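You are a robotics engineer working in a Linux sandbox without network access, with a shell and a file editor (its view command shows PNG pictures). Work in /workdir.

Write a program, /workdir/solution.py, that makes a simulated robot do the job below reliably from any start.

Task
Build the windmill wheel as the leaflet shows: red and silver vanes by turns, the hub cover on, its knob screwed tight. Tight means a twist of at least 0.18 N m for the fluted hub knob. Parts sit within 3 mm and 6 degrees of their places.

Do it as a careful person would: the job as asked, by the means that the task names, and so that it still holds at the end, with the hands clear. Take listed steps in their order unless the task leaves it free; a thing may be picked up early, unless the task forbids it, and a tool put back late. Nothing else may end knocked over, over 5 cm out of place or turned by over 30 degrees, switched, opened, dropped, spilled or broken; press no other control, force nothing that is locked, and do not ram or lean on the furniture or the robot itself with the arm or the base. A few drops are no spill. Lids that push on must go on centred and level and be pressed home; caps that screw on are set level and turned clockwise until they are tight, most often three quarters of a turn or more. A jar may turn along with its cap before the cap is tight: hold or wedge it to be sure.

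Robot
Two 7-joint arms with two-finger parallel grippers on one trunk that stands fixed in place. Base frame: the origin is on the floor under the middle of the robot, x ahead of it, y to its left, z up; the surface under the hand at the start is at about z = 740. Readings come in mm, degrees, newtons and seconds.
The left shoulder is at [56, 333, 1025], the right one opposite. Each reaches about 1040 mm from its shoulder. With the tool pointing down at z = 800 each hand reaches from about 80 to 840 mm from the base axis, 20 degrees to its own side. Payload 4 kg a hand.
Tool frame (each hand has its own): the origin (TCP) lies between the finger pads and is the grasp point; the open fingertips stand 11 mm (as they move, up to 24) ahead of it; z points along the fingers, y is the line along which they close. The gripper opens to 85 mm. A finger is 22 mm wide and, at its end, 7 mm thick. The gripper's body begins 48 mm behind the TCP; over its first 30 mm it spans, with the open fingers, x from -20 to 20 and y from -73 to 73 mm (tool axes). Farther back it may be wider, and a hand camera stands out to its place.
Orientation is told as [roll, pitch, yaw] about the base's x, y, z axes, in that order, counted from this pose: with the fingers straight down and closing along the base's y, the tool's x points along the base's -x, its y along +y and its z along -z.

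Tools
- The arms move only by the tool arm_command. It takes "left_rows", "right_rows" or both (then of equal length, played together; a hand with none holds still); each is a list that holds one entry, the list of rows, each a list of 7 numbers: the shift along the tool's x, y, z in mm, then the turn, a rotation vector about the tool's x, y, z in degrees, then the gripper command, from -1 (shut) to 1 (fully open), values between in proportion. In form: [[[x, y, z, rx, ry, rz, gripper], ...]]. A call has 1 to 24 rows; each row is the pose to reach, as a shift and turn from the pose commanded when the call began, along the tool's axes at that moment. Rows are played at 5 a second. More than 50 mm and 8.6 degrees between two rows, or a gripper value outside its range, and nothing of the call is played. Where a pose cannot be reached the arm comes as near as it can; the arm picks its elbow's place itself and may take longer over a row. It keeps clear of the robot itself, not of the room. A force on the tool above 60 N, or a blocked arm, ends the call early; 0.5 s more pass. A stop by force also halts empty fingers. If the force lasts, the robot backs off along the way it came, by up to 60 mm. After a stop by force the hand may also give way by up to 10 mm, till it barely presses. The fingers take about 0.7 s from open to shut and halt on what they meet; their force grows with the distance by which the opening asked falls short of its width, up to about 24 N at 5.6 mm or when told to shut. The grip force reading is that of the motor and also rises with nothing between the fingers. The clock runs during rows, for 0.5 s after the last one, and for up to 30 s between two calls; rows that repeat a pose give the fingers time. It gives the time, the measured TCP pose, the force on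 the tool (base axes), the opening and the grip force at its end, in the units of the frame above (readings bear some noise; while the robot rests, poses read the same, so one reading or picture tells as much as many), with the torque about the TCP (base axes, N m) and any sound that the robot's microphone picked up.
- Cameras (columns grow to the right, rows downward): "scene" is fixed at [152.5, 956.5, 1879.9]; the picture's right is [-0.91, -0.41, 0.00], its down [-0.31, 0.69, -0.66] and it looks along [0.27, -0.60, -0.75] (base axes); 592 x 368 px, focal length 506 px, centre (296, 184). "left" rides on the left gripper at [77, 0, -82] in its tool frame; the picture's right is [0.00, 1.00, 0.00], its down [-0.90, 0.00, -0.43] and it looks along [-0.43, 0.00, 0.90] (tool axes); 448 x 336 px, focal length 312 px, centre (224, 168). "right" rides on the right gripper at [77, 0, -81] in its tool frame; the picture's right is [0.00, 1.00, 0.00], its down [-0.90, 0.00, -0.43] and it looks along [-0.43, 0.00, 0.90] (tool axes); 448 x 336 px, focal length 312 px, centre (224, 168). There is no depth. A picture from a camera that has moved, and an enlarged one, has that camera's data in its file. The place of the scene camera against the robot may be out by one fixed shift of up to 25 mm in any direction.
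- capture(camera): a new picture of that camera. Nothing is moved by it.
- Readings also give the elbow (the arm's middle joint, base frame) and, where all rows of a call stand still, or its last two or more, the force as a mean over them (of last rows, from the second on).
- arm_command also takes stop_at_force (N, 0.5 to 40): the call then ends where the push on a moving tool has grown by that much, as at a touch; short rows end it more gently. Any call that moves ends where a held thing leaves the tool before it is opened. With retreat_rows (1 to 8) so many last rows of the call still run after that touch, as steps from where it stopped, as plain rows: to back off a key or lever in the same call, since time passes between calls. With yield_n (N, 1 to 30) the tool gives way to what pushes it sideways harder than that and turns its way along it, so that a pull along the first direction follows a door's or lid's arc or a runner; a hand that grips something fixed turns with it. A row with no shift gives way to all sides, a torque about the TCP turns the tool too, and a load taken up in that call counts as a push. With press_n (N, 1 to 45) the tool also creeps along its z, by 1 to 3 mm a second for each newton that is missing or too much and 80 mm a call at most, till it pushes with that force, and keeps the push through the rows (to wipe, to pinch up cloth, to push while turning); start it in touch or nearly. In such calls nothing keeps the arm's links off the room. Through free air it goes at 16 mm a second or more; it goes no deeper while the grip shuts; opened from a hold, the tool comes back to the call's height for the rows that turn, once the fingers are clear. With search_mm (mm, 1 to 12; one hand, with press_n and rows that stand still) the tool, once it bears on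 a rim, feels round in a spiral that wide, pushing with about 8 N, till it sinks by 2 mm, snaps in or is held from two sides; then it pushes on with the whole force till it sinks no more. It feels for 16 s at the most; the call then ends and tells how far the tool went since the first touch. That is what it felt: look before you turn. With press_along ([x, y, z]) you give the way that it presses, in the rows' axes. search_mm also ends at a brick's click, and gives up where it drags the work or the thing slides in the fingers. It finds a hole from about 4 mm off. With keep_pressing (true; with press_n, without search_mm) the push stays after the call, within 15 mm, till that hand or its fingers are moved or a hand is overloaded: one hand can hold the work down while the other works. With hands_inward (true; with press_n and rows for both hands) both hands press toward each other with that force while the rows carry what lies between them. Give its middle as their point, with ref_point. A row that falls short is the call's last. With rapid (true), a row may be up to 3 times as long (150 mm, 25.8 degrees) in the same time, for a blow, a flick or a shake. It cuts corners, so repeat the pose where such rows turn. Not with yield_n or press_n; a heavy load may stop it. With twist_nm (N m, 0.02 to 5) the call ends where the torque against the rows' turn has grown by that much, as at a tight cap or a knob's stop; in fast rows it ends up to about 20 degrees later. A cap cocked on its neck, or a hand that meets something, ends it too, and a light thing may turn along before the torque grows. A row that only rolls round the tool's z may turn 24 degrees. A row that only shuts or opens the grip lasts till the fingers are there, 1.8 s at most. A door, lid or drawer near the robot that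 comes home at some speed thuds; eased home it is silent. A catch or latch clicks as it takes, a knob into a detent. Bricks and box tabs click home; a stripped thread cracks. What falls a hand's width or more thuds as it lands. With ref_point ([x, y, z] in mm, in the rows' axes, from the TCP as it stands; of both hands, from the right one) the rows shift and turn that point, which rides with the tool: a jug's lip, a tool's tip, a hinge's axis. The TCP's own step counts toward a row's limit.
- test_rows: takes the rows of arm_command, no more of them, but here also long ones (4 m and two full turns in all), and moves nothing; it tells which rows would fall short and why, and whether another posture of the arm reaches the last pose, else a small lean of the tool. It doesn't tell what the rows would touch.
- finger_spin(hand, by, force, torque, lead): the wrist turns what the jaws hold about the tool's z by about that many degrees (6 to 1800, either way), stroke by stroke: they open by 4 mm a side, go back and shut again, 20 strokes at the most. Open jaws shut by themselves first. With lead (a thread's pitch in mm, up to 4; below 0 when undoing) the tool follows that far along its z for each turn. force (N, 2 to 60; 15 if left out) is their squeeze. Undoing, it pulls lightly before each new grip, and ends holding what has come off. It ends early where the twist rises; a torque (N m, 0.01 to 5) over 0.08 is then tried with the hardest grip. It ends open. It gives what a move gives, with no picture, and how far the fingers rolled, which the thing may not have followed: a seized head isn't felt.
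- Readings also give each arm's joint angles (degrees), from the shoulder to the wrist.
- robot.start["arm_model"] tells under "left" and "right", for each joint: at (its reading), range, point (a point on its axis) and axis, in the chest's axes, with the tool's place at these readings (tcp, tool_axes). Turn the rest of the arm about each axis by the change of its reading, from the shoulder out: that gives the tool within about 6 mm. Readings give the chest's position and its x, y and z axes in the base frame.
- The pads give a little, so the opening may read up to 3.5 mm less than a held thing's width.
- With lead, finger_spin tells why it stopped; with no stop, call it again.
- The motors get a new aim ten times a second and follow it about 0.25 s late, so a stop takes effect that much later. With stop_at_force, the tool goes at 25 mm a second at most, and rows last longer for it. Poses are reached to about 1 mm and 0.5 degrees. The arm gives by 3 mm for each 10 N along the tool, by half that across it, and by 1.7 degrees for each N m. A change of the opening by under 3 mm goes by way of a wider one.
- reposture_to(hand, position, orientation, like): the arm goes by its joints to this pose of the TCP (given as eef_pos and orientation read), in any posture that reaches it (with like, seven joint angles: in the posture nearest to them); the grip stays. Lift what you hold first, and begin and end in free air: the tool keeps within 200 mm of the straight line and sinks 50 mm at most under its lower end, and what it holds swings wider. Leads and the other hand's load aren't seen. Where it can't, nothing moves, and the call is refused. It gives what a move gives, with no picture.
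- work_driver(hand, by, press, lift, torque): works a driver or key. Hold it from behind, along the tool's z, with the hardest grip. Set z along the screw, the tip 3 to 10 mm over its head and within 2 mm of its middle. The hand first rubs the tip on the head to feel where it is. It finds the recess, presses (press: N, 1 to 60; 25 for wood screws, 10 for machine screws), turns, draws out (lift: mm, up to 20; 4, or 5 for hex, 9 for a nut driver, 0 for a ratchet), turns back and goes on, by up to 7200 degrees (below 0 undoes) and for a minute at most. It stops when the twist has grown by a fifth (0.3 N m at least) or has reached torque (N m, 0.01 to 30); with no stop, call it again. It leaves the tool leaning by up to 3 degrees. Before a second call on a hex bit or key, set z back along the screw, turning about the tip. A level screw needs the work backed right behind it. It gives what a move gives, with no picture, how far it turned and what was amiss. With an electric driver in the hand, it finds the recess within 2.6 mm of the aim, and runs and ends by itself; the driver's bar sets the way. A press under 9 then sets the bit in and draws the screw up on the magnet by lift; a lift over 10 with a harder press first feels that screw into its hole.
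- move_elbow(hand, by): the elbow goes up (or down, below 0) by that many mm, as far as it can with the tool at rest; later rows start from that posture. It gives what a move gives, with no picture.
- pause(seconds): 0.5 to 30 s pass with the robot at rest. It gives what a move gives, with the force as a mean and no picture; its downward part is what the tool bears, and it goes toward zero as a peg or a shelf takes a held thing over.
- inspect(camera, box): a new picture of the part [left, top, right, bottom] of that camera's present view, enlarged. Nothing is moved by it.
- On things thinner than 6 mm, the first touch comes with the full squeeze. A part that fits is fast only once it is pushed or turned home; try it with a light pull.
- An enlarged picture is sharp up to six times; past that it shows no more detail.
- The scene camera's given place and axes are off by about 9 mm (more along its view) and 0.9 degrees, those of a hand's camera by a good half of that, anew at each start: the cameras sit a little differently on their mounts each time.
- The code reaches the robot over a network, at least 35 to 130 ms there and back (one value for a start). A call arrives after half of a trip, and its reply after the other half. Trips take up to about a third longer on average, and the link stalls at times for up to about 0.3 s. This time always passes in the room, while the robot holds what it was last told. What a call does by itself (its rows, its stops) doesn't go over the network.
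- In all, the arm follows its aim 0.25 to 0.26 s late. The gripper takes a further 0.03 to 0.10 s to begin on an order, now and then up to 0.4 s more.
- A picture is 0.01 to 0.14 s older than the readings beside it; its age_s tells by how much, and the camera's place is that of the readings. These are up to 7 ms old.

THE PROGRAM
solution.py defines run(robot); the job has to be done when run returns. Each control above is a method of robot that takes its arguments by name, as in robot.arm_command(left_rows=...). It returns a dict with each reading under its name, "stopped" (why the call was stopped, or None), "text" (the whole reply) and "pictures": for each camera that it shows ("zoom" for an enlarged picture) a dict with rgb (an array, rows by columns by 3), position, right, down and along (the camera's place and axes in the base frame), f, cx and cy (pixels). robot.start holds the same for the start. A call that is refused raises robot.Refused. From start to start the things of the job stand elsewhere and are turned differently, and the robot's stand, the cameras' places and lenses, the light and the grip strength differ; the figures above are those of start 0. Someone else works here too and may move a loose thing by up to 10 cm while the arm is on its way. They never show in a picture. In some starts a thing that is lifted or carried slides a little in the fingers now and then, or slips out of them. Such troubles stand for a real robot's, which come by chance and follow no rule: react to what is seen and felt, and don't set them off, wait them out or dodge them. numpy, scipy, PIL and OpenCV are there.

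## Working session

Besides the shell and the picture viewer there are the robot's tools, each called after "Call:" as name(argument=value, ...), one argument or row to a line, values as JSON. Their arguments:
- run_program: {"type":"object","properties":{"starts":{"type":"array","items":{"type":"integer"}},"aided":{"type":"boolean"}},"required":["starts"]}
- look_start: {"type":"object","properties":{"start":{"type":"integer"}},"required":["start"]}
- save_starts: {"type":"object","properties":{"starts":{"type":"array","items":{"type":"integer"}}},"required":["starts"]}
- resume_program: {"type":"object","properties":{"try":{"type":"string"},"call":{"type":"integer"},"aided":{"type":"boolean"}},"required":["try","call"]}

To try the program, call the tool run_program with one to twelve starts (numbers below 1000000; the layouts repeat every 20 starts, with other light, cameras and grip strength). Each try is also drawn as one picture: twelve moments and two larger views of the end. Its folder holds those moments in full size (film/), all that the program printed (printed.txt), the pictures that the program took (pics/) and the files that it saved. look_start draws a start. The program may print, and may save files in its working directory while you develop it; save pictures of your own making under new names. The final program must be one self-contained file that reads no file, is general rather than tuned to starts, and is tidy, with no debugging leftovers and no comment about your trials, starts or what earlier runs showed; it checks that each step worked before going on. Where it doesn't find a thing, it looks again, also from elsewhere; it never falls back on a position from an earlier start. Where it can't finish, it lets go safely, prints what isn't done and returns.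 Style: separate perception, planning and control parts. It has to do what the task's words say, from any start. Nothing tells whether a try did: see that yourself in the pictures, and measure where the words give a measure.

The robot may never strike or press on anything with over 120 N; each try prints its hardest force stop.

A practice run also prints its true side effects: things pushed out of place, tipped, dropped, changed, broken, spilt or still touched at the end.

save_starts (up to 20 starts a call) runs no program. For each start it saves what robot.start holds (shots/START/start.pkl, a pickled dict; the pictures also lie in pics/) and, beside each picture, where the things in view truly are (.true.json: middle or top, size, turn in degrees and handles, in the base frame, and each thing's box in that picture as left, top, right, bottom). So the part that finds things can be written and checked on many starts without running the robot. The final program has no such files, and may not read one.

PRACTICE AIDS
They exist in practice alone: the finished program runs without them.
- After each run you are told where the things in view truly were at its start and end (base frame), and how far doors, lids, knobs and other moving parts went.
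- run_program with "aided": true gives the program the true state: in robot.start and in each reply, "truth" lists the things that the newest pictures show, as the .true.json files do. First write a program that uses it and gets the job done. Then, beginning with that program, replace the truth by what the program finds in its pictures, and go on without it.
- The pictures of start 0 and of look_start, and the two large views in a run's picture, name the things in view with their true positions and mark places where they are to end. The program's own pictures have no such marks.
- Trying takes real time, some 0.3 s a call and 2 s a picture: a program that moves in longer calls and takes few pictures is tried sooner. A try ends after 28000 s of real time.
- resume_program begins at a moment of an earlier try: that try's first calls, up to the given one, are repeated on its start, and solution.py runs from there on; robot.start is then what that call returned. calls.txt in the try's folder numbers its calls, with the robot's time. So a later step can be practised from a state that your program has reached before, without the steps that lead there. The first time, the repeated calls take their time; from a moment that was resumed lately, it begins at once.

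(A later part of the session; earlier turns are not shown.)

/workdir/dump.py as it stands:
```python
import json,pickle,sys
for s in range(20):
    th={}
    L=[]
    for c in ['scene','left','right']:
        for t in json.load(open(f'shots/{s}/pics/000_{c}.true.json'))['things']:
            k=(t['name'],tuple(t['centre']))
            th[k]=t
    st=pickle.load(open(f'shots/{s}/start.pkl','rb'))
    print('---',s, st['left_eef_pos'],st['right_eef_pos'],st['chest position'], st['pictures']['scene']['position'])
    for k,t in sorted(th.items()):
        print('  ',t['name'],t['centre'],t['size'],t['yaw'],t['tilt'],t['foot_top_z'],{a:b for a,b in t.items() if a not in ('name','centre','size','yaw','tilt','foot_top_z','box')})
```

View /workdir/v/scenes0.png

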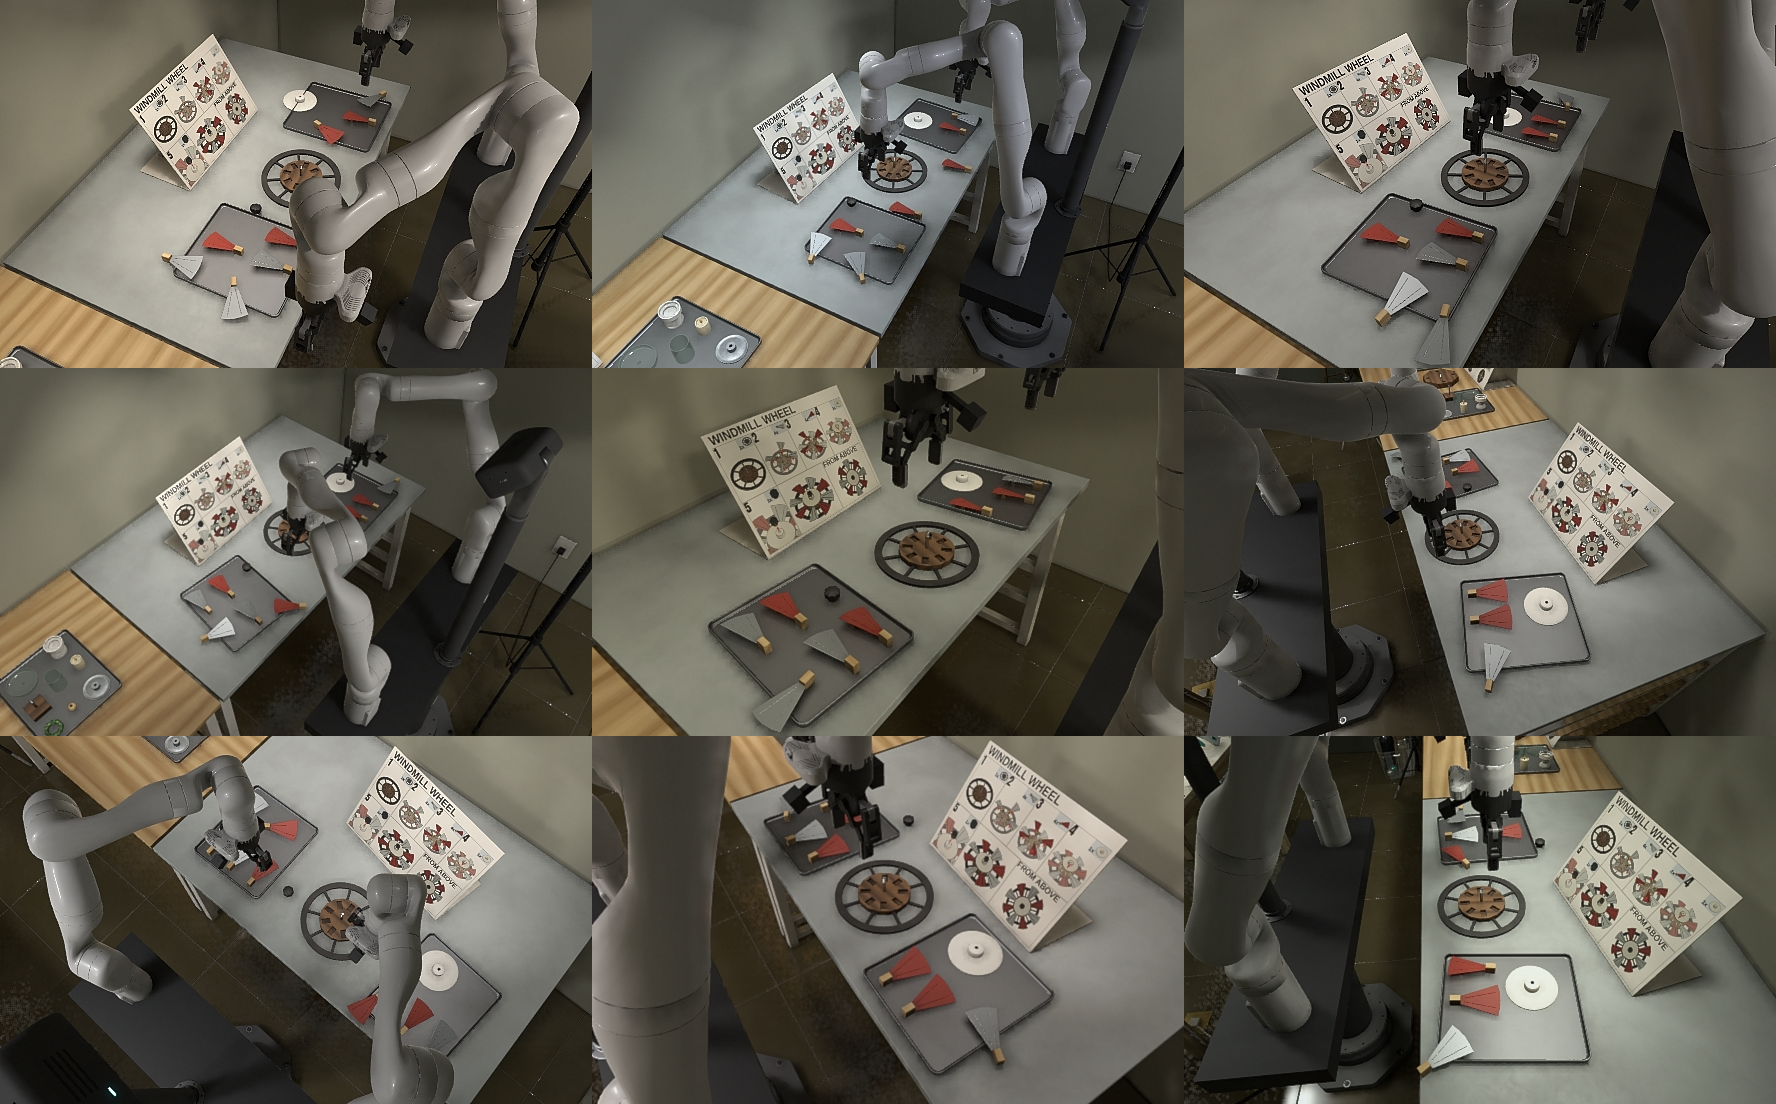

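```bash
cd /workdir; python3 dump.py | tail -n +150 | grep -v "windmill vane \[" ; mkdir -p dev; cat > dev/lib0.py <<'E'
import numpy as np, pickle, json
from scipy.spatial.transform import Rotation as Rot
from PIL import Image
R0=np.diag([-1.,1,-1])
def rot_of(o): return Rot.from_euler('xyz',o,degrees=True).as_matrix()@R0
def ori_of(R): return Rot.from_matrix(R@R0.T).as_euler('xyz',degrees=True)
class Arm:
    def __init__(s,robot,side):
        s.r=robot;s.side=side;s.last=robot.start
        s.p=np.array(robot.start[side+'_eef_pos'],float);s.R=rot_of(robot.start[side+'_orientation']);s.g=1.
    def rows(s,poses,**kw):
        rows=[]
        for p,R,g in poses:
            rows.append([*map(float,s.R.T@(p-s.p)),*map(float,Rot.from_matrix(s.R.T@R).as_rotvec(degrees=True)),float(g)])
        out=s.r.arm_command(**{s.side+'_rows':[rows]},**kw)
        s.last=out
        s.p,s.R,s.g=poses[-1]
        if out['stopped'] or kw:
            print('stopped',out['stopped'])
            s.p=np.array(out[s.side+'_eef_pos'],float);s.R=rot_of(out[s.side+'_orientation'])
        return out
    def move(s,p,o=None,g=None,step=45,rstep=8,**kw):
        p=np.array(p,float);R=s.R if o is None else rot_of(o);g=s.g if g is None else g
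        rv=Rot.from_matrix(s.R.T@R).as_rotvec(degrees=True)
        n=int(max(1,np.ceil(np.linalg.norm(p-s.p)/step),np.ceil(np.linalg.norm(rv)/rstep)))
        P=[(s.p+(p-s.p)*k/n,s.R@Rot.from_rotvec(rv*k/n,degrees=True).as_matrix(),g) for k in range(1,n+1)]
        for i in range(0,n,24):
            out=s.rows(P[i:i+24],**kw)
            if out['stopped']: break
        print(s.side,'move',p,o,'->',out[s.side+'_eef_pos'],out[s.side+'_orientation'],out[s.side+'_joint angles'],out[s.side+'_contact_force'],out['time'],list(out['pictures']))
        return out
def save(name,pic):
    Image.fromarray(np.asarray(pic['rgb']).astype(np.uint8)).save(name+'.png')
    pickle.dump(pic,open(name+'.pkl','wb'))
E
cat dev/lib0.py > solution.py; cat >> solution.py <<'E'
def run(robot):
    L=Arm(robot,'left');R=Arm(robot,'right')
    o=robot.inspect(camera='scene',box=[100,10,300,200]); print(o['text']); print(o.keys()); save('z_leaf',o['pictures']['zoom'])
    print({k:v for k,v in o['pictures']['zoom'].items() if k!='rgb'},o['pictures']['zoom']['rgb'].shape)
    o=L.move([479,450,1075])
    print(o['text'])
    R.move([600,0,1000],[0,-40,0])
    o=robot.capture(camera='right');save('leaf',o['pictures']['right']); print(o['truth'])
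    for i,b in enumerate([[0,0,224,168],[224,0,448,168],[0,168,224,336],[224,168,448,336],[112,84,336,252]]):
        o=robot.inspect(camera='right',box=b);save(f'leaf{i}',o['pictures']['zoom'])
    print({k:v for k,v in o['pictures']['zoom'].items() if k!='rgb'},o['pictures']['zoom']['rgb'].shape)
    R.move([579+105,61,950],[0,25,0])
    o=robot.capture(camera='right');save('wheel',o['pictures']['right'])
    o=robot.inspect(camera='right',box=[112,84,336,252]);save('wheelz',o['pictures']['zoom'])
    R.move([500,61,850],[0,-20,0])
    o=robot.capture(camera='right');save('wheel2',o['pictures']['right'])
    R.move([524,-280,830],[0,0,0])
    o=robot.capture(camera='right');save('vane',o['pictures']['right'])
    R.move([524,-240,820],[0,-20,-90])
    o=robot.capture(camera='right');save('vane2',o['pictures']['right'])
    R.move([660,-280,830],[0,0,0])
    o=robot.capture(camera='right');save('cover',o['pictures']['right'])
    L.move([624,311,820],[0,0,0])
    o=robot.capture(camera='left');save('knob',o['pictures']['left'])
E
```

```text
   windmill hub cover [597.0, -307.0, 754.0] [120.0, 120.0, 20.0] 0.0 0 [744.0, 764.0] {}
   windmill leaflet [831.0, 73.0, 873.0] [420.0, 193.0, 265.0] -89.0 0 [740.0, 1005.0] {}
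   windmill parts tray [543.0, -339.0, 747.0] [270.0, 310.0, 14.0] -91.0 0 [740.0, 754.0] {}
   windmill vane tray [547.0, 258.0, 747.0] [270.0, 310.0, 14.0] -85.0 0 [740.0, 754.0] {}
   windmill wheel frame [535.0, -43.0, 771.0] [246.0, 246.0, 63.0] -91.0 0 [740.0, 803.0] {}
--- 11 [443.8, 120.5, 1054.4] [550.0, -300.8, 985.3] [-0.2, 0.1, 1024.8] [ 265.7  615.8 1487.4]
   fluted hub knob [874.0, 26.0, 752.0] [32.0, 32.0, 24.0] -15.0 0 [740.0, 764.0] {}
   windmill hub cover [815.0, -367.0, 754.0] [120.0, 120.0, 20.0] 1.0 0 [744.0, 764.0] {}
   windmill parts tray [745.0, -367.0, 747.0] [270.0, 310.0, 14.0] -89.0 0 [740.0, 754.0] {}
   windmill vane tray [685.0, 254.0, 747.0] [270.0, 310.0, 14.0] -95.0 0 [740.0, 754.0] {}
   windmill wheel frame [715.0, -80.0, 771.0] [246.0, 246.0, 63.0] -90.0 0 [740.0, 803.0] {}
--- 12 [522.7, 147.8, 999.9] [492.5, -230.5, 1054.7] [0.1, 0.2, 1024.9] [ 372.8 -779.2 1401. ]
   fluted hub knob [757.0, 132.0, 756.0] [32.0, 32.0, 24.0] -76.0 0 [744.0, 768.0] {}
   windmill hub cover [745.0, -443.0, 754.0] [120.0, 120.0, 20.0] -6.0 0 [744.0, 764.0] {}
   windmill parts tray [697.0, -396.0, 747.0] [270.0, 310.0, 14.0] -97.0 0 [740.0, 754.0] {}
   windmill vane tray [703.0, 213.0, 747.0] [270.0, 310.0, 14.0] -96.0 0 [740.0, 754.0] {}
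   windmill wheel frame [720.0, -82.0, 771.0] [246.0, 246.0, 63.0] -93.0 0 [740.0, 803.0] {}
--- 13 [445.3, 113.7, 1082.0] [419.6, -188.6, 1068.0] [-0.1, -0.0, 1024.9] [ 390.  -929.8 1456.9]
   fluted hub knob [834.0, 187.0, 756.0] [32.0, 32.0, 24.0] -57.0 0 [744.0, 768.0] {}
   windmill hub cover [770.0, -451.0, 754.0] [120.0, 120.0, 20.0] -5.0 0 [744.0, 764.0] {}
   windmill vane tray [700.0, 245.0, 747.0] [270.0, 310.0, 14.0] -81.0 0 [740.0, 754.0] {}
   windmill wheel frame [637.0, -107.0, 771.0] [246.0, 246.0, 63.0] 172.0 0 [740.0, 803.0] {}
--- 14 [503.3, 205.2, 1011.7] [512.3, -181.8, 995.3] [0.0, -0.0, 1024.7] [ 131.6 -724.  1997.6]
   fluted hub knob [566.0, 247.0, 756.0] [32.0, 32.0, 24.0] 161.0 0 [744.0, 768.0] {}
   windmill hub cover [636.0, -393.0, 754.0] [120.0, 120.0, 20.0] 101.0 0 [744.0, 764.0] {}
   windmill leaflet [879.0, 55.0, 873.0] [420.0, 193.0, 265.0] -89.0 0 [740.0, 1005.0] {}
   windmill parts tray [570.0, -340.0, 747.0] [270.0, 310.0, 14.0] -95.0 0 [740.0, 754.0] {}
   windmill vane tray [545.0, 335.0, 747.0] [270.0, 310.0, 14.0] -90.0 0 [740.0, 754.0] {}
   windmill wheel frame [586.0, -19.0, 771.0] [246.0, 246.0, 63.0] 16.0 0 [740.0, 803.0] {}
--- 15 [433.0, 328.8, 1065.7] [447.0, -107.3, 1043.0] [-0.0, 0.0, 1024.6] [ 507.5  894.  1543.3]
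   fluted hub knob [729.0, 290.0, 756.0] [32.0, 32.0, 24.0] -122.0 0 [744.0, 768.0] {}
   windmill hub cover [677.0, -263.0, 754.0] [120.0, 120.0, 20.0] -5.0 0 [744.0, 764.0] {}
   windmill parts tray [592.0, -245.0, 747.0] [270.0, 310.0, 14.0] -89.0 0 [740.0, 754.0] {}
   windmill vane tray [596.0, 379.0, 747.0] [270.0, 310.0, 14.0] -88.0 0 [740.0, 754.0] {}
   windmill wheel frame [554.0, 83.0, 771.0] [246.0, 246.0, 63.0] -179.0 0 [740.0, 803.0] {}
--- 16 [520.7, 349.5, 1016.3] [507.7, -193.6, 1008.8] [-0.0, 0.0, 1024.6] [-884.8 1240.8 1970.4]
   fluted hub knob [748.0, 116.0, 752.0] [32.0, 32.0, 24.0] 76.0 0 [740.0, 764.0] {}
   windmill hub cover [661.0, -227.0, 754.0] [120.0, 120.0, 20.0] 11.0 0 [744.0, 764.0] {}
   windmill parts tray [586.0, -259.0, 747.0] [270.0, 310.0, 14.0] -92.0 0 [740.0, 754.0] {}
   windmill vane tray [609.0, 367.0, 747.0] [270.0, 310.0, 14.0] -93.0 0 [740.0, 754.0] {}
   windmill wheel frame [566.0, 43.0, 771.0] [246.0, 246.0, 63.0] -173.0 0 [740.0, 803.0] {}
--- 17 [492.3, 230.1, 1052.2] [499.6, -214.0, 1035.6] [0.1, -0.1, 1024.9] [ 138.9 1197.  1990.2]
   fluted hub knob [708.0, 151.0, 752.0] [32.0, 32.0, 24.0] 32.0 0 [740.0, 764.0] {}
   windmill hub cover [700.0, -309.0, 754.0] [120.0, 120.0, 20.0] 177.0 0 [744.0, 764.0] {}
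   windmill parts tray [612.0, -342.0, 747.0] [270.0, 310.0, 14.0] -108.0 0 [740.0, 754.0] {}
   windmill vane tray [595.0, 335.0, 747.0] [270.0, 310.0, 14.0] -90.0 0 [740.0, 754.0] {}
   windmill wheel frame [620.0, -22.0, 771.0] [246.0, 246.0, 63.0] -91.0 0 [740.0, 803.0] {}
--- 18 [488.8, 392.7, 1086.6] [375.9, -18.8, 1056.7] [-0.0, 0.0, 1024.9] [ 163.9 -863.8 1778.9]
   fluted hub knob [703.0, 354.0, 756.0] [32.0, 32.0, 24.0] -109.0 0 [744.0, 768.0] {}
   windmill hub cover [627.0, -259.0, 754.0] [120.0, 120.0, 20.0] 78.0 0 [744.0, 764.0] {}
   windmill parts tray [550.0, -245.0, 747.0] [270.0, 310.0, 14.0] -87.0 0 [740.0, 754.0] {}
   windmill vane tray [573.0, 422.0, 747.0] [270.0, 310.0, 14.0] -86.0 0 [740.0, 754.0] {}
   windmill wheel frame [520.0, 125.0, 771.0] [246.0, 246.0, 63.0] -97.0 0 [740.0, 803.0] {}
--- 19 [462.8, 422.9, 1017.9] [376.1, -3.0, 1026.6] [-0.0, -0.1, 1024.6] [ 266.2 -632.5 1538.5]
   fluted hub knob [621.0, 398.0, 756.0] [32.0, 32.0, 24.0] -71.0 0 [744.0, 768.0] {}
   windmill hub cover [538.0, -169.0, 754.0] [120.0, 120.0, 20.0] 96.0 0 [744.0, 764.0] {}
   windmill parts tray [480.0, -200.0, 747.0] [270.0, 310.0, 14.0] -87.0 0 [740.0, 754.0] {}
   windmill vane tray [529.0, 474.0, 747.0] [270.0, 310.0, 14.0] -94.0 0 [740.0, 754.0] {}
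   windmill wheel frame [473.0, 137.0, 771.0] [246.0, 246.0, 63.0] -93.0 0 [740.0, 803.0] {}
```

Call:
run_program(
  starts=[4],
  aided=true,
)

```text
start 4: the program ran to its end; ended at 24 s after 22 calls; force stops 0; side effects: none; picture: runs/002_start4/film.png
truly, at the start (base frame, mm): windmill wheel frame middle [579.0, 61.0, 771.0], turned -16.0 degrees; silver windmill vane middle [529.0, 535.0, 756.0], turned 92.0 degrees; red windmill vane middle [526.0, 332.0, 756.0], turned -6.0 degrees; silver windmill vane middle [535.0, 415.0, 756.0], turned -6.0 degrees; red windmill vane middle [585.0, -157.0, 756.0], turned 3.0 degrees; silver windmill vane middle [691.0, 482.0, 756.0], turned -6.0 degrees; red windmill vane middle [682.0, 399.0, 756.0], turned -6.0 degrees; silver windmill vane middle [536.0, -363.0, 756.0], turned 8.0 degrees; red windmill vane middle [524.0, -280.0, 756.0], turned 8.0 degrees; windmill hub cover middle [687.0, -280.0, 754.0], turned 132.0 degrees; fluted hub knob middle [644.0, 311.0, 756.0], turned -117.0 degrees; windmill vane tray middle [613.0, 407.0, 747.0], turned -96.0 degrees; windmill parts tray middle [602.0, -269.0, 747.0], turned -82.0 degrees
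truly, at the end (base frame, mm): windmill wheel frame middle [579.0, 61.0, 771.0], turned -16.0 degrees; silver windmill vane middle [529.0, 535.0, 756.0], turned 92.0 degrees; red windmill vane middle [526.0, 332.0, 756.0], turned -6.0 degrees; silver windmill vane middle [535.0, 415.0, 756.0], turned -6.0 degrees; silver windmill vane middle [691.0, 482.0, 756.0], turned -6.0 degrees; red windmill vane middle [682.0, 399.0, 756.0], turned -6.0 degrees; windmill hub cover middle [687.0, -280.0, 754.0], turned 132.0 degrees; fluted hub knob middle [644.0, 311.0, 756.0], turned -117.0 degrees; windmill vane tray middle [613.0, 407.0, 747.0], turned -96.0 degrees; windmill parts tray middle [602.0, -269.0, 747.0], turned -82.0 degrees; windmill leaflet middle [948.0, 100.0, 873.0], turned -90.0 degrees
 vane', 'centre': [691.0, 482.0, 756.0], 'size': [112.0, 68.0, 25.0], 'yaw': -6.0, 'tilt': 0, 'foot_top_z': [744.0, 769.0]}, {'name': 'red windmill vane', 'centre': [682.0, 399.0, 756.0], 'size': [112.0, 68.0, 25.0], 'yaw': -6.0, 'tilt': 0, 'foot_top_z': [744.0, 769.0]}, {'name': 'silver windmill vane', 'centre': [536.0, -363.0, 756.0], 'size': [112.0, 68.0, 25.0], 'yaw': 8.0, 'tilt': 0, 'foot_top_z': [744.0, 769.0]}, {'name': 'red windmill vane', 'centre': [524.0, -280.0, 756.0], 'size': [112.0, 68.0, 25.0], 'yaw': 8.0, 'tilt': 0, 'foot_top_z': [744.0, 769.0]}, {'name': 'windmill hub cover', 'centre': [687.0, -280.0, 754.0], 'size': [120.0, 120.0, 20.0], 'yaw': 132.0, 'tilt': 0, 'foot_top_z': [744.0, 764.0]}, {'name': 'fluted hub knob', 'centre': [644.0, 311.0, 756.0], 'size': [32.0, 32.0, 24.0], 'yaw': -117.0, 'tilt': 0, 'foot_top_z': [744.0, 768.0]}, {'name': 'windmill vane tray', 'centre': [613.0, 407.0, 747.0], 'size': [270.0, 310.0, 14.0], 'yaw': -96.0, 'tilt': 0, 'foot_top_z':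 [740.0, 754.0]}, {'name': 'windmill parts tray', 'centre': [602.0, -269.0, 747.0], 'size': [270.0, 310.0, 14.0], 'yaw': -82.0, 'tilt': 0, 'foot_top_z': [740.0, 754.0]}, {'name': 'windmill leaflet', 'centre': [948.0, 100.0, 873.0], 'size': [420.0, 193.0, 265.0], 'yaw': -90.0, 'tilt': 0, 'foot_top_z': [740.0, 1005.0]}]
{'position': array([ 490.4,    0. , 1012.2]), 'right': array([-0.0019,  1.    ,  0.0017]), 'down': array([ 4.136e-01, -7.000e-04,  9.105e-01]), 'along': array([ 0.9105,  0.0025, -0.4136]), 'f': 624.9, 'cx': 224.0, 'cy': 168.0, 'age_s': 0.053} (336, 448, 3)
right move [684.  61. 950.] [0, 25, 0] -> [648.9, 35.1, 969.9] [0.1, -1.7, 0.1] [29.9, 65.5, -25.3, 11.8, 24.5, 102.4, 145.3] [0.3, 0.2, -0.4] 7.4 []
right move [500.  61. 850.] [0, -20, 0] -> [528.9, 35.5, 800.0] [-0.1, -46.6, 0.0] [88.2, 59.7, 50.5, 109.3, 71.2, -0.3, 42.9] [-0.3, 0.8, -1.0] 11.3 []
right move [ 524. -280.  830.] [0, 0, 0] -> [561.6, -303.6, 790.5] [-0.2, -26.6, 0.2] [48.2, 58.3, 69.9, 123.8, 77.2, -50.0, 83.6] [-0.3, -0.2, 0.3] 14.6 []
right move [ 524. -240.  820.] [0, -20, -90] -> [563.6, -263.9, 784.0] [28.0, -17.6, -99.4] [39.4, 44.2, 21.5, 114.3, 59.7, 16.7, 2.8] [-1.3, -1.2, 3.4] 17.9 []
right move [ 660. -280.  830.] [0, 0, 0] -> [682.3, -304.6, 852.9] [0.2, -26.7, -0.1] [-23.3, 47.4, -43.8, 95.6, 66.9, 34.3, 123.9] [0.0, 0.1, 0.9] 21.6 []
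left move [624. 311. 820.] [0, 0, 0] -> [623.1, 309.1, 818.1] [0.1, 0.2, 0.1] [-20.5, 56.2, -45.8, 77.2, 41.5, 64.0, 149.3] [0.6, 0.4, 0.7] 24.1 []
```

```bash
cd /workdir; ls -R runs/002_start4 | head -70; cat runs/002_start4/calls.txt | cut -c1-250; head -c 3500 runs/002_start4/printed.txt
```

```text
runs/002_start4:
calls.txt
cover.pkl
cover.png
film
film.png
knob.pkl
knob.png
leaf.pkl
leaf.png
leaf0.pkl
leaf0.png
leaf1.pkl
leaf1.png
leaf2.pkl
leaf2.png
leaf3.pkl
leaf3.png
leaf4.pkl
leaf4.png
pics
printed.txt
solution.py
vane.pkl
vane.png
vane2.pkl
vane2.png
wheel.pkl
wheel.png
wheel2.pkl
wheel2.png
wheelz.pkl
wheelz.png
z_leaf.pkl
z_leaf.png

runs/002_start4/film:
00_0s.png
01_0s.png
02_5s.png
03_5s.png
04_11s.png
05_11s.png
06_18s.png
07_18s.png
08_24s.png
09_24s.png
10_24s.png
11_24s.png

runs/002_start4/pics:
000_left.json
000_left.png
000_right.json
000_right.png
000_scene.json
000_scene.png
001_zoom.json
001_zoom.png
004_right.json
004_right.png
005_zoom.json
005_zoom.png
006_zoom.json
006_zoom.png
007_zoom.json
007_zoom.png
008_zoom.json
008_zoom.png
009_zoom.json
1 0.1 s inspect
2 2.0 s arm_command
3 3.7 s arm_command
4 3.8 s capture
5 4.0 s inspect
6 4.2 s inspect
7 4.5 s inspect
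8 4.8 s inspect
9 5.0 s inspect
10 7.4 s arm_command
11 7.5 s capture
12 7.8 s inspect
13 11.3 s arm_command
14 11.4 s capture
15 14.6 s arm_command
16 14.7 s capture
17 17.9 s arm_command
18 18.0 s capture
19 21.6 s arm_command
20 21.7 s capture
21 24.1 s arm_command
22 24.2 s capture
1.94 times; it has an f, cx and cy of its own
dict_keys(['stopped', 'text', '1.94 times; it has an f, cx and cy of its own', 'truth', 'pictures'])
{'position': array([ 123. ,  784.9, 1396.7]), 'right': array([-0.7808, -0.6247,  0.    ]), 'down': array([-0.3818,  0.4773, -0.7915]), 'along': array([ 0.4944, -0.618 , -0.6112]), 'f': 871.7, 'cx': 481.9, 'cy': 337.0, 'age_s': 0.095} (368, 592, 3)
left move [ 479.  450. 1075.] None -> [478.6, 451.1, 1075.4] [-0.2, -0.2, 0.0] [-52.7, 26.9, -58.6, 79.2, 22.6, 86.2, 175.6] [0.0, 0.1, 0.3] 2.0 []
time: 2.0
left_eef_pos: [478.6, 451.1, 1075.4]
left_orientation: [-0.2, -0.2, 0.0]
left_contact_force: [0.0, 0.1, 0.3]
left_torque: [-0.03, 0.02, 0.02]
left_gripper_width: 85.0
left_grip_force: 0.1
left_joint angles: [-52.7, 26.9, -58.6, 79.2, 22.6, 86.2, 175.6]
left_elbow: [164.0, 481.2, 1403.4]
right_eef_pos: [444.8, -115.7, 1088.2]
right_orientation: [0.0, 0.0, 0.0]
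right_contact_force: [-0.3, 0.2, -0.4]
right_torque: [-0.02, -0.01, -0.03]
right_gripper_width: 85.2
right_grip_force: 0.0
right_joint angles: [8.5, 20.3, -30.6, 76.8, 10.2, 85.6, 141.8]
right_elbow: [203.3, -314.8, 1419.1]
left joints allow a turn about the tool's z of: [30.0, -360.0]
chest position: [-0.2, -0.1, 1024.7]
chest axes: [[1.0, 0.0001, 0.0001], [-0.0001, 1.0, 0.0], [-0.0001, 0.0, 1.0]]
right move [ 600.    0. 1000.] [0, -40, 0] -> [601.5, -0.5, 998.5] [0.0, -39.9, 0.0] [37.5, 29.5, -9.5, 90.7, 51.8, 41.5, 100.9] [-0.4, -0.2, -0.3] 3.7 []
[{'name': 'windmill wheel frame', 'centre': [579.0, 61.0, 771.0], 'size': [246.0, 246.0, 63.0], 'yaw': -16.0, 'tilt': 0, 'foot_top_z': [740.0, 803.0]}, {'name': 'silver windmill vane', 'centre': [529.0, 535.0, 756.0], 'size': [112.0, 68.0, 25.0], 'yaw': 92.0, 'tilt': 10, 'foot_top_z': [736.0, 776.0]}, {'name': 'red windmill vane', 'centre': [526.0, 332.0, 756.0], 'size': [112.0, 68.0, 25.0], 'yaw': -6.0, 'tilt': 0, 'foot_top_z': [744.0, 769.0]}, {'name': 'silver windmill vane', 'centre': [535.0, 415.0, 756.0], 'size': [112.0, 68.0, 25.0], 'yaw': -6.0, 'tilt': 0, 'foot_top_z': [744.0, 769.0]}, {'name': 'red windmill vane', 'centre': [585.0, -157.0, 756.0], 'size': [112.0, 68.0, 25.0], 'yaw': 3.0, 'tilt': 0, 'foot_top_z': [744.0, 769.0]}, {'name': 'silver windmill vane', 'centre': [691.0, 482.0, 756.0], 'size': [112.0, 68.0, 25.0], 'yaw': -6.0, 'tilt': 0, 'foot_top_z': [744.0, 769.0]}, {'name': 'red windmill vane', 'centre': [682.0, 399.0, 756.0], 'size': [112.0, 68.0, 25.0], 'yaw': -6.0, 'tilt': 0, 'foot_top_z': [744.0, 769.0]}, {'name': 'silver windmill vane', 'centre': [536.0, -363.0, 756.0], 'size': [112.0, 68.0, 25.0], 'yaw': 8.0, 'tilt': 0, 'foot_top_z': [744.0, 769.0]}, {'name': 'red windmill vane', 'centre': [524.0, -280.0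, 756.0], 'size': [112.0, 68.0, 25.0], 'yaw': 8.0, 'tilt': 0, 'foot_top_z': [744.0, 769.0]}, {'name': 'windmill hub cover', 'centre': [687.0, -280.0, 754.0], 'size': [120.0, 120.0, 20.0], 'yaw': 132.0, 'tilt': 0, 'foot_top_z': [744.0, 764.0]}, {'name': 'fluted hub knob', 'centre': [644.0, 311.0, 756.0], 'size': [32.0, 32.0, 24.0], 'yaw': -117.0, 'tilt': 0, 'foot_top_z': [744.0, 768.0]}, {'name': 'windmill vane tray', 'centre': [613.0, 407.0, 747.0], 'size': [270.0, 310.0, 14.0], 'yaw': -96.0, 'tilt': 0, 'foot_top_z': [740.0, 754.0]}, {'name': 'windmill parts tray', 'centre': [602.0, -269.0, 747.0], 'size': [270.0, 310.0, 14.0], 'yaw': -82.0, 'tilt': 0, 'foot_top_z': [740.0, 754.0]}, {'name': 'windmill leaflet', 'centre': [948.0, 100.0, 873.0], 'size': [420.0, 193.0, 265
```

View /workdir/runs/002_start4/film.png

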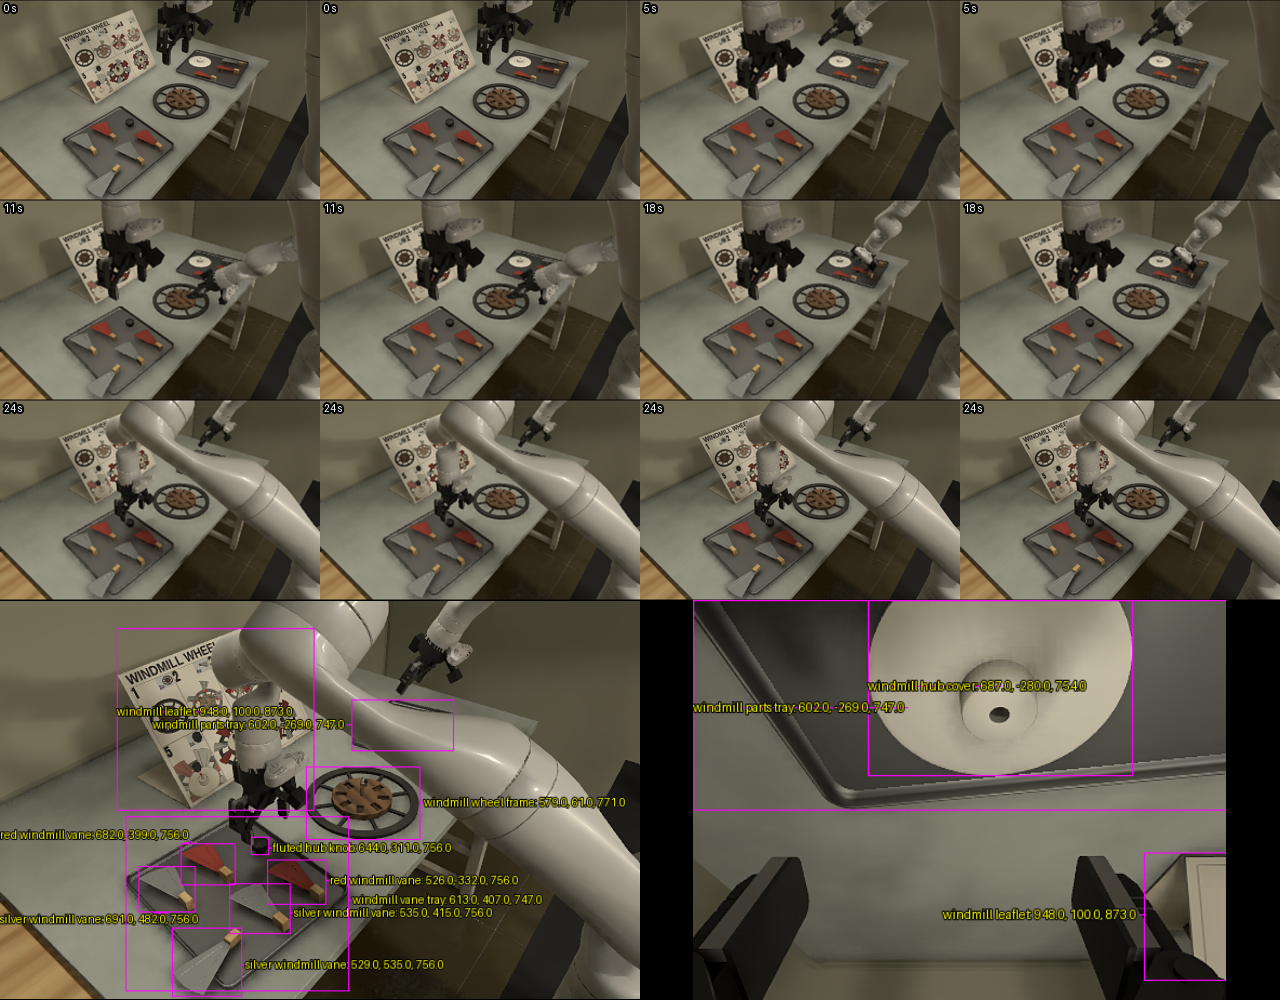

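```bash
cd /workdir; python3 -c "
from PIL import Image
d='runs/002_start4/'
W=Image.new('RGB',(896,672))
for i in range(4): W.paste(Image.open(d+f'leaf{i}.png'),(448*(i%2),336*(i//2)))
W.rotate(180).resize((1792,1344),Image.LANCZOS).save('v/leaf.png')
W=Image.new('RGB',(448*3,672))
for i,n in enumerate(['wheel','wheelz','wheel2','vane','vane2','knob']): W.paste(Image.open(d+n+'.png'),(448*(i%3),336*(i//3)))
W.save('v/parts.png')
"
```

```text
(no output)
```

View /workdir/v/leaf.png

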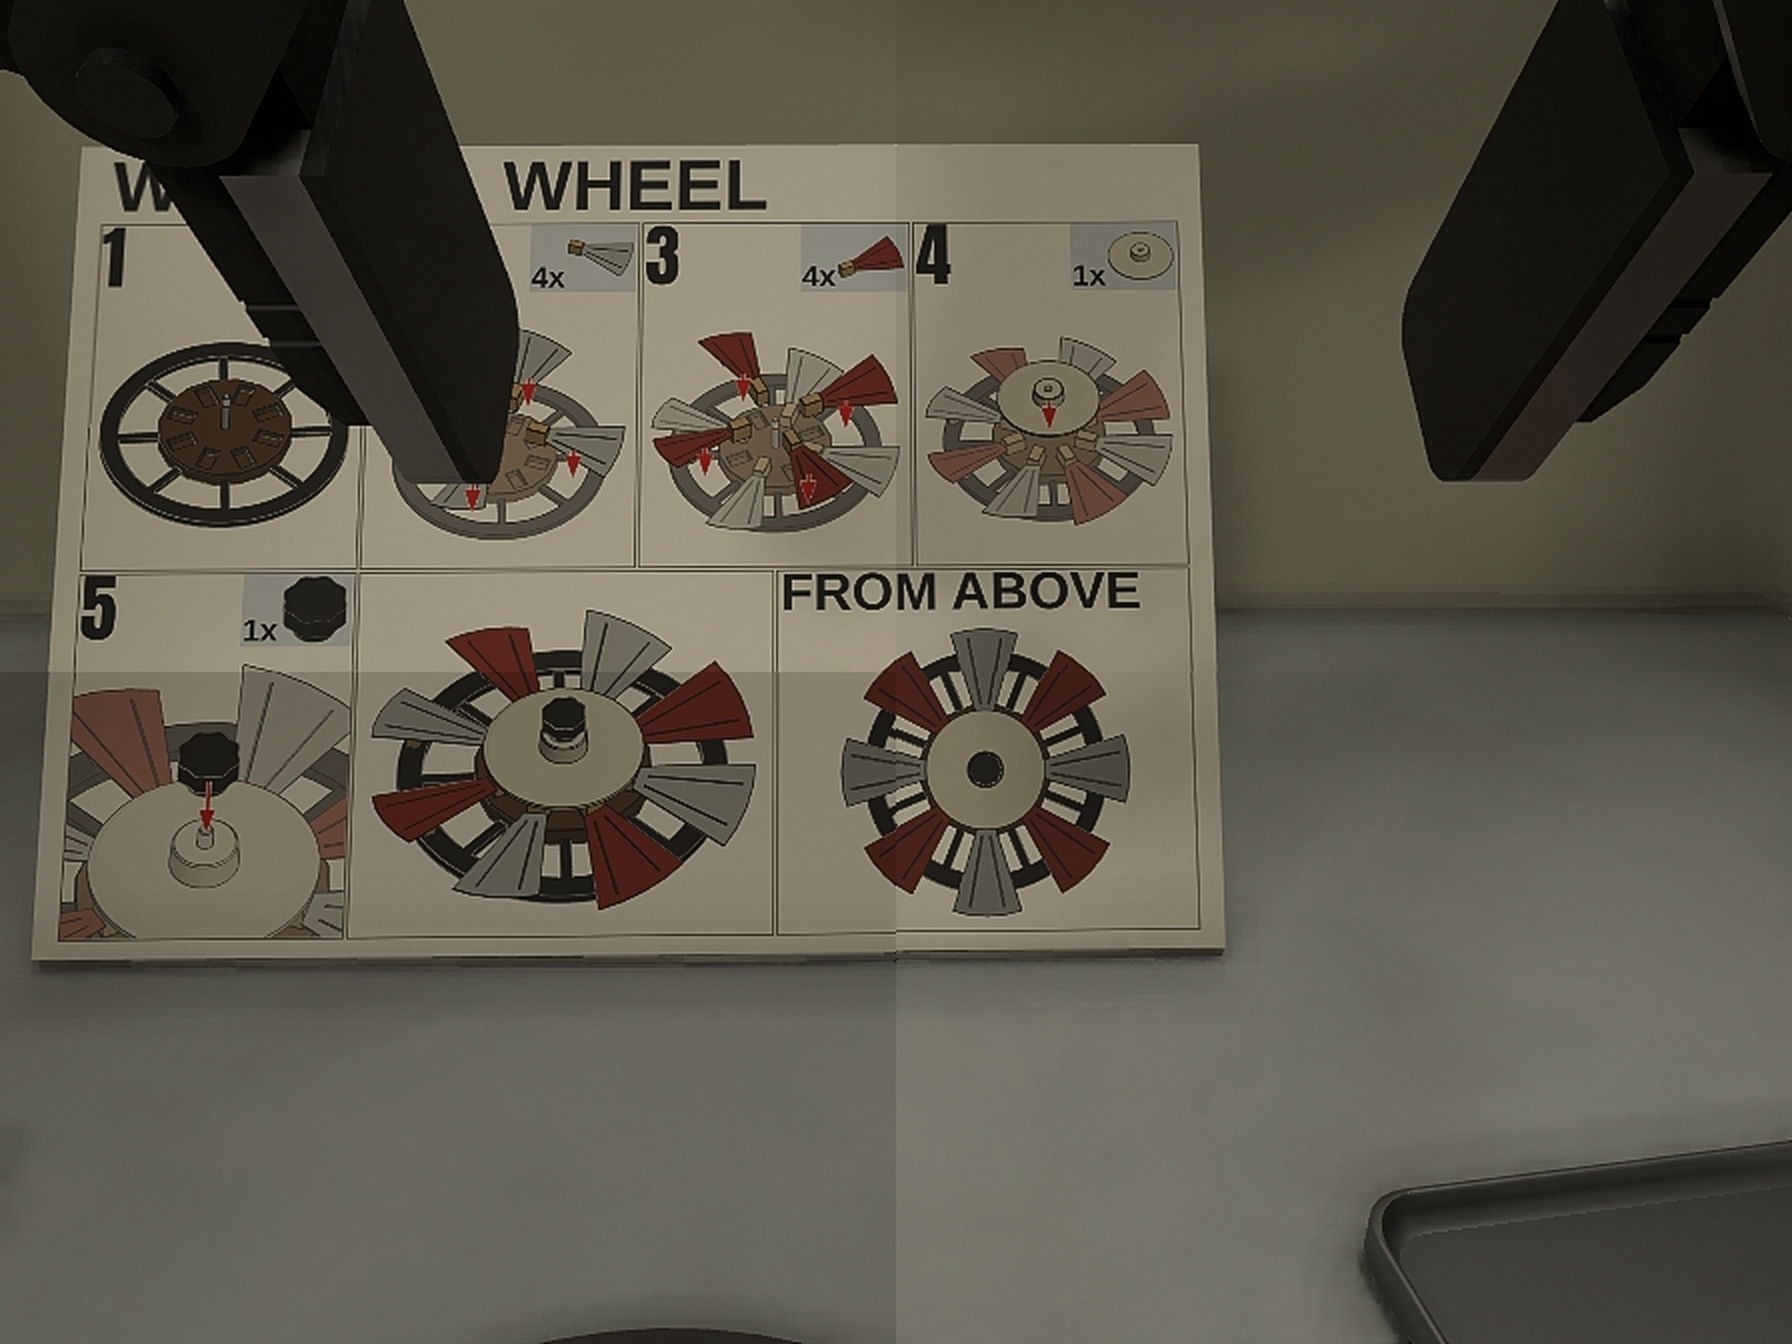

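View /workdir/v/parts.png

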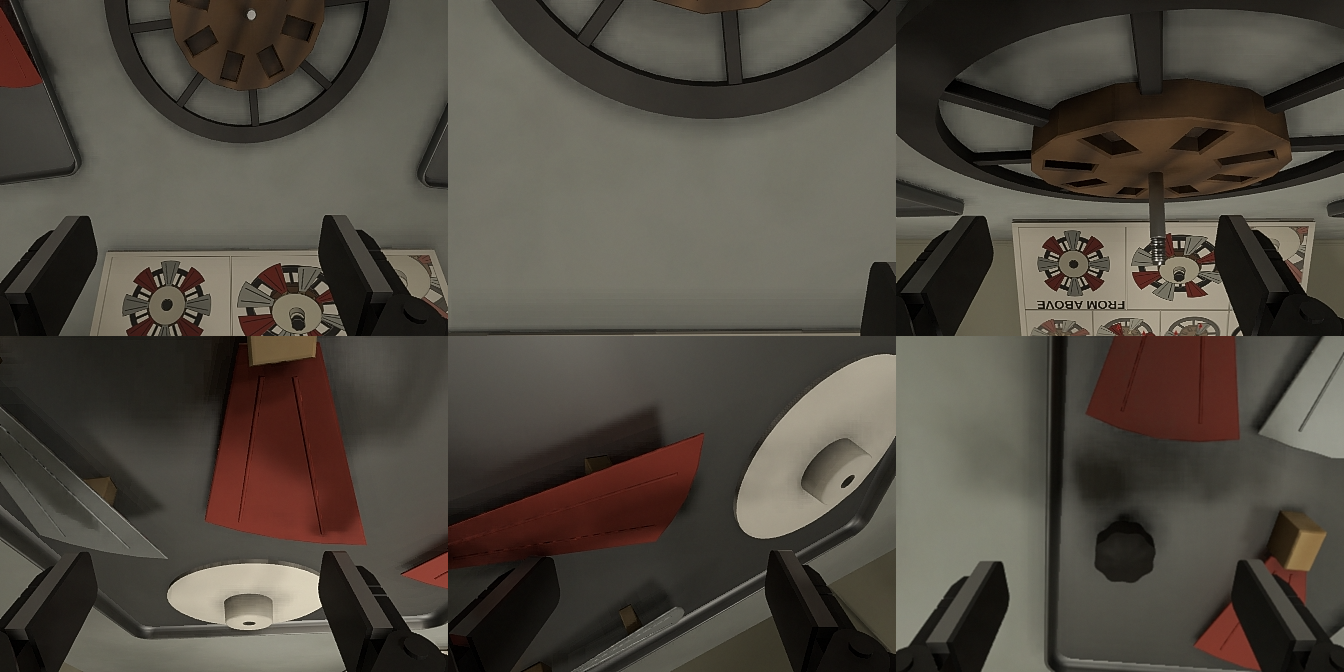

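```bash
cd /workdir; cat > dev/lib0.py <<'E'
import numpy as np, pickle, json
from scipy.spatial.transform import Rotation as Rot
from PIL import Image
R0=np.diag([-1.,1,-1])
def rot_of(o): return Rot.from_euler('xyz',o,degrees=True).as_matrix()@R0
def ori_of(R): return Rot.from_matrix(R@R0.T).as_euler('xyz',degrees=True)
class Arm:
    def __init__(s,robot,side):
        s.r=robot;s.side=side;s.g=1.;s.sync(robot.start)
    def sync(s,out):
        s.last=out
        s.p=np.array(out[s.side+'_eef_pos'],float);s.R=rot_of(out[s.side+'_orientation'])
    def rows(s,poses,**kw):
        rows=[]
        for p,R,g in poses:
            rows.append([*map(float,s.R.T@(p-s.p)),*map(float,Rot.from_matrix(s.R.T@R).as_rotvec(degrees=True)),float(g)])
        out=s.r.arm_command(**{s.side+'_rows':[rows]},**kw)
        s.g=poses[-1][2]
        s.sync(out)
        extra=[l for l in out['text'].split('\n') if not l.startswith(('left_','right_','chest','time'))]
        if out['stopped'] or extra: print('   stopped',out['stopped'],extra)
        return out
    def move(s,p,o=None,g=None,step=45,rstep=8,**kw):
        p=np.array(p,float);R=s.R if o is None else rot_of(o);g=s.g if g is None else g
        rv=Rot.from_matrix(s.R.T@R).as_rotvec(degrees=True)
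        n=int(max(1,np.ceil(np.linalg.norm(p-s.p)/step),np.ceil(np.linalg.norm(rv)/rstep)))
        P=[(s.p+(p-s.p)*k/n,s.R@Rot.from_rotvec(rv*k/n,degrees=True).as_matrix(),g) for k in range(1,n+1)]
        for i in range(0,n,24):
            out=s.rows(P[i:i+24],**kw)
            if out['stopped']: break
        print(s.side,'move',p,o,'err',np.round(s.p-p,1),np.round(Rot.from_matrix(s.R@R.T).as_rotvec(degrees=True),1),out[s.side+'_joint angles'],out[s.side+'_contact_force'],out[s.side+'_gripper_width'],out['time'])
        return out
    def shot(s,name,box=None):
        o=s.r.capture(camera=s.side) if box is None else s.r.inspect(camera=s.side,box=box)
        pic=dict(o['pictures'][s.side if box is None else 'zoom']);pic['p']=s.p;pic['R']=s.R;pic['truth']=o.get('truth');pic['w']=s.last[s.side+'_gripper_width'];pic['q']=s.last[s.side+'_joint angles']
        save(name,pic);return o
def save(name,pic):
    Image.fromarray(np.asarray(pic['rgb']).astype(np.uint8)).save(name+'.png')
    pickle.dump(pic,open(name+'.pkl','wb'))
E
cat dev/lib0.py > solution.py; cat >> solution.py <<'E'
def run(robot):
    L=Arm(robot,'left');R=Arm(robot,'right')
    o=L.move([479,400,1000])
    W=np.array([512,-32,0.])
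    i=0
    for d,o in [([0,0,880],[0,0,0]),([0,0,830],[0,0,0]),([0,0,830],[0,0,60]),([0,0,830],[0,0,-60]),([0,0,880],[0,0,-120]),([0,0,830],[0,0,-179]),([0,0,850],[0,0,-90]),([0,0,840],[0,25,0]),([-40,0,840],[0,-20,0]),([0,-30,840],[20,0,0]),([0,0,980],[0,0,0])]:
        R.move(W+d,o);R.move(W+d,o);o=R.shot(f'w{i}');i+=1
    print(o['text'],o.keys())
    # vane at 467,-345 yaw -6
    V=np.array([440,-342,0.])
    i=0
    for d,o in [([0,0,860],[0,0,0]),([0,0,800],[0,0,0]),([20,0,810],[0,25,0]),([20,0,800],[0,0,-90]),([20,30,800],[0,-40,-90]),([20,0,800],[0,0,-179]),([80,0,800],[0,-30,-179]),([20,0,850],[0,0,-90]),([-50,0,800],[0,-40,0]),([20,-30,800],[0,-40,60])]:
        R.move(V+d,o);R.move(V+d,o);o=R.shot(f'v{i}');i+=1
    C=np.array([599,-316,0.]);i=0
    for d,o in [([0,0,830],[0,0,0]),([-50,0,800],[0,-40,0]),([0,0,830],[0,0,-90])]:
        R.move(C+d,o);R.move(C+d,o);o=R.shot(f'c{i}');i+=1
    K=np.array([730,227,0.]);i=0
    for d,o in [([0,0,800],[0,0,0]),([-30,0,790],[0,-45,0])]:
        L.move(K+d,o);L.move(K+d,o);o=L.shot(f'k{i}');i+=1
    R.move([560,-600,850],[0,0,0])
    for i,g in enumerate([1,0.5,0,-0.4,-0.6,-1]):
        R.rows([(R.p,R.R,g)]);R.shot(f'g{i}');print(g,R.last['right_gripper_width'],R.last['right_grip_force'],R.last['time'])
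E
```

```text
(no output)
```

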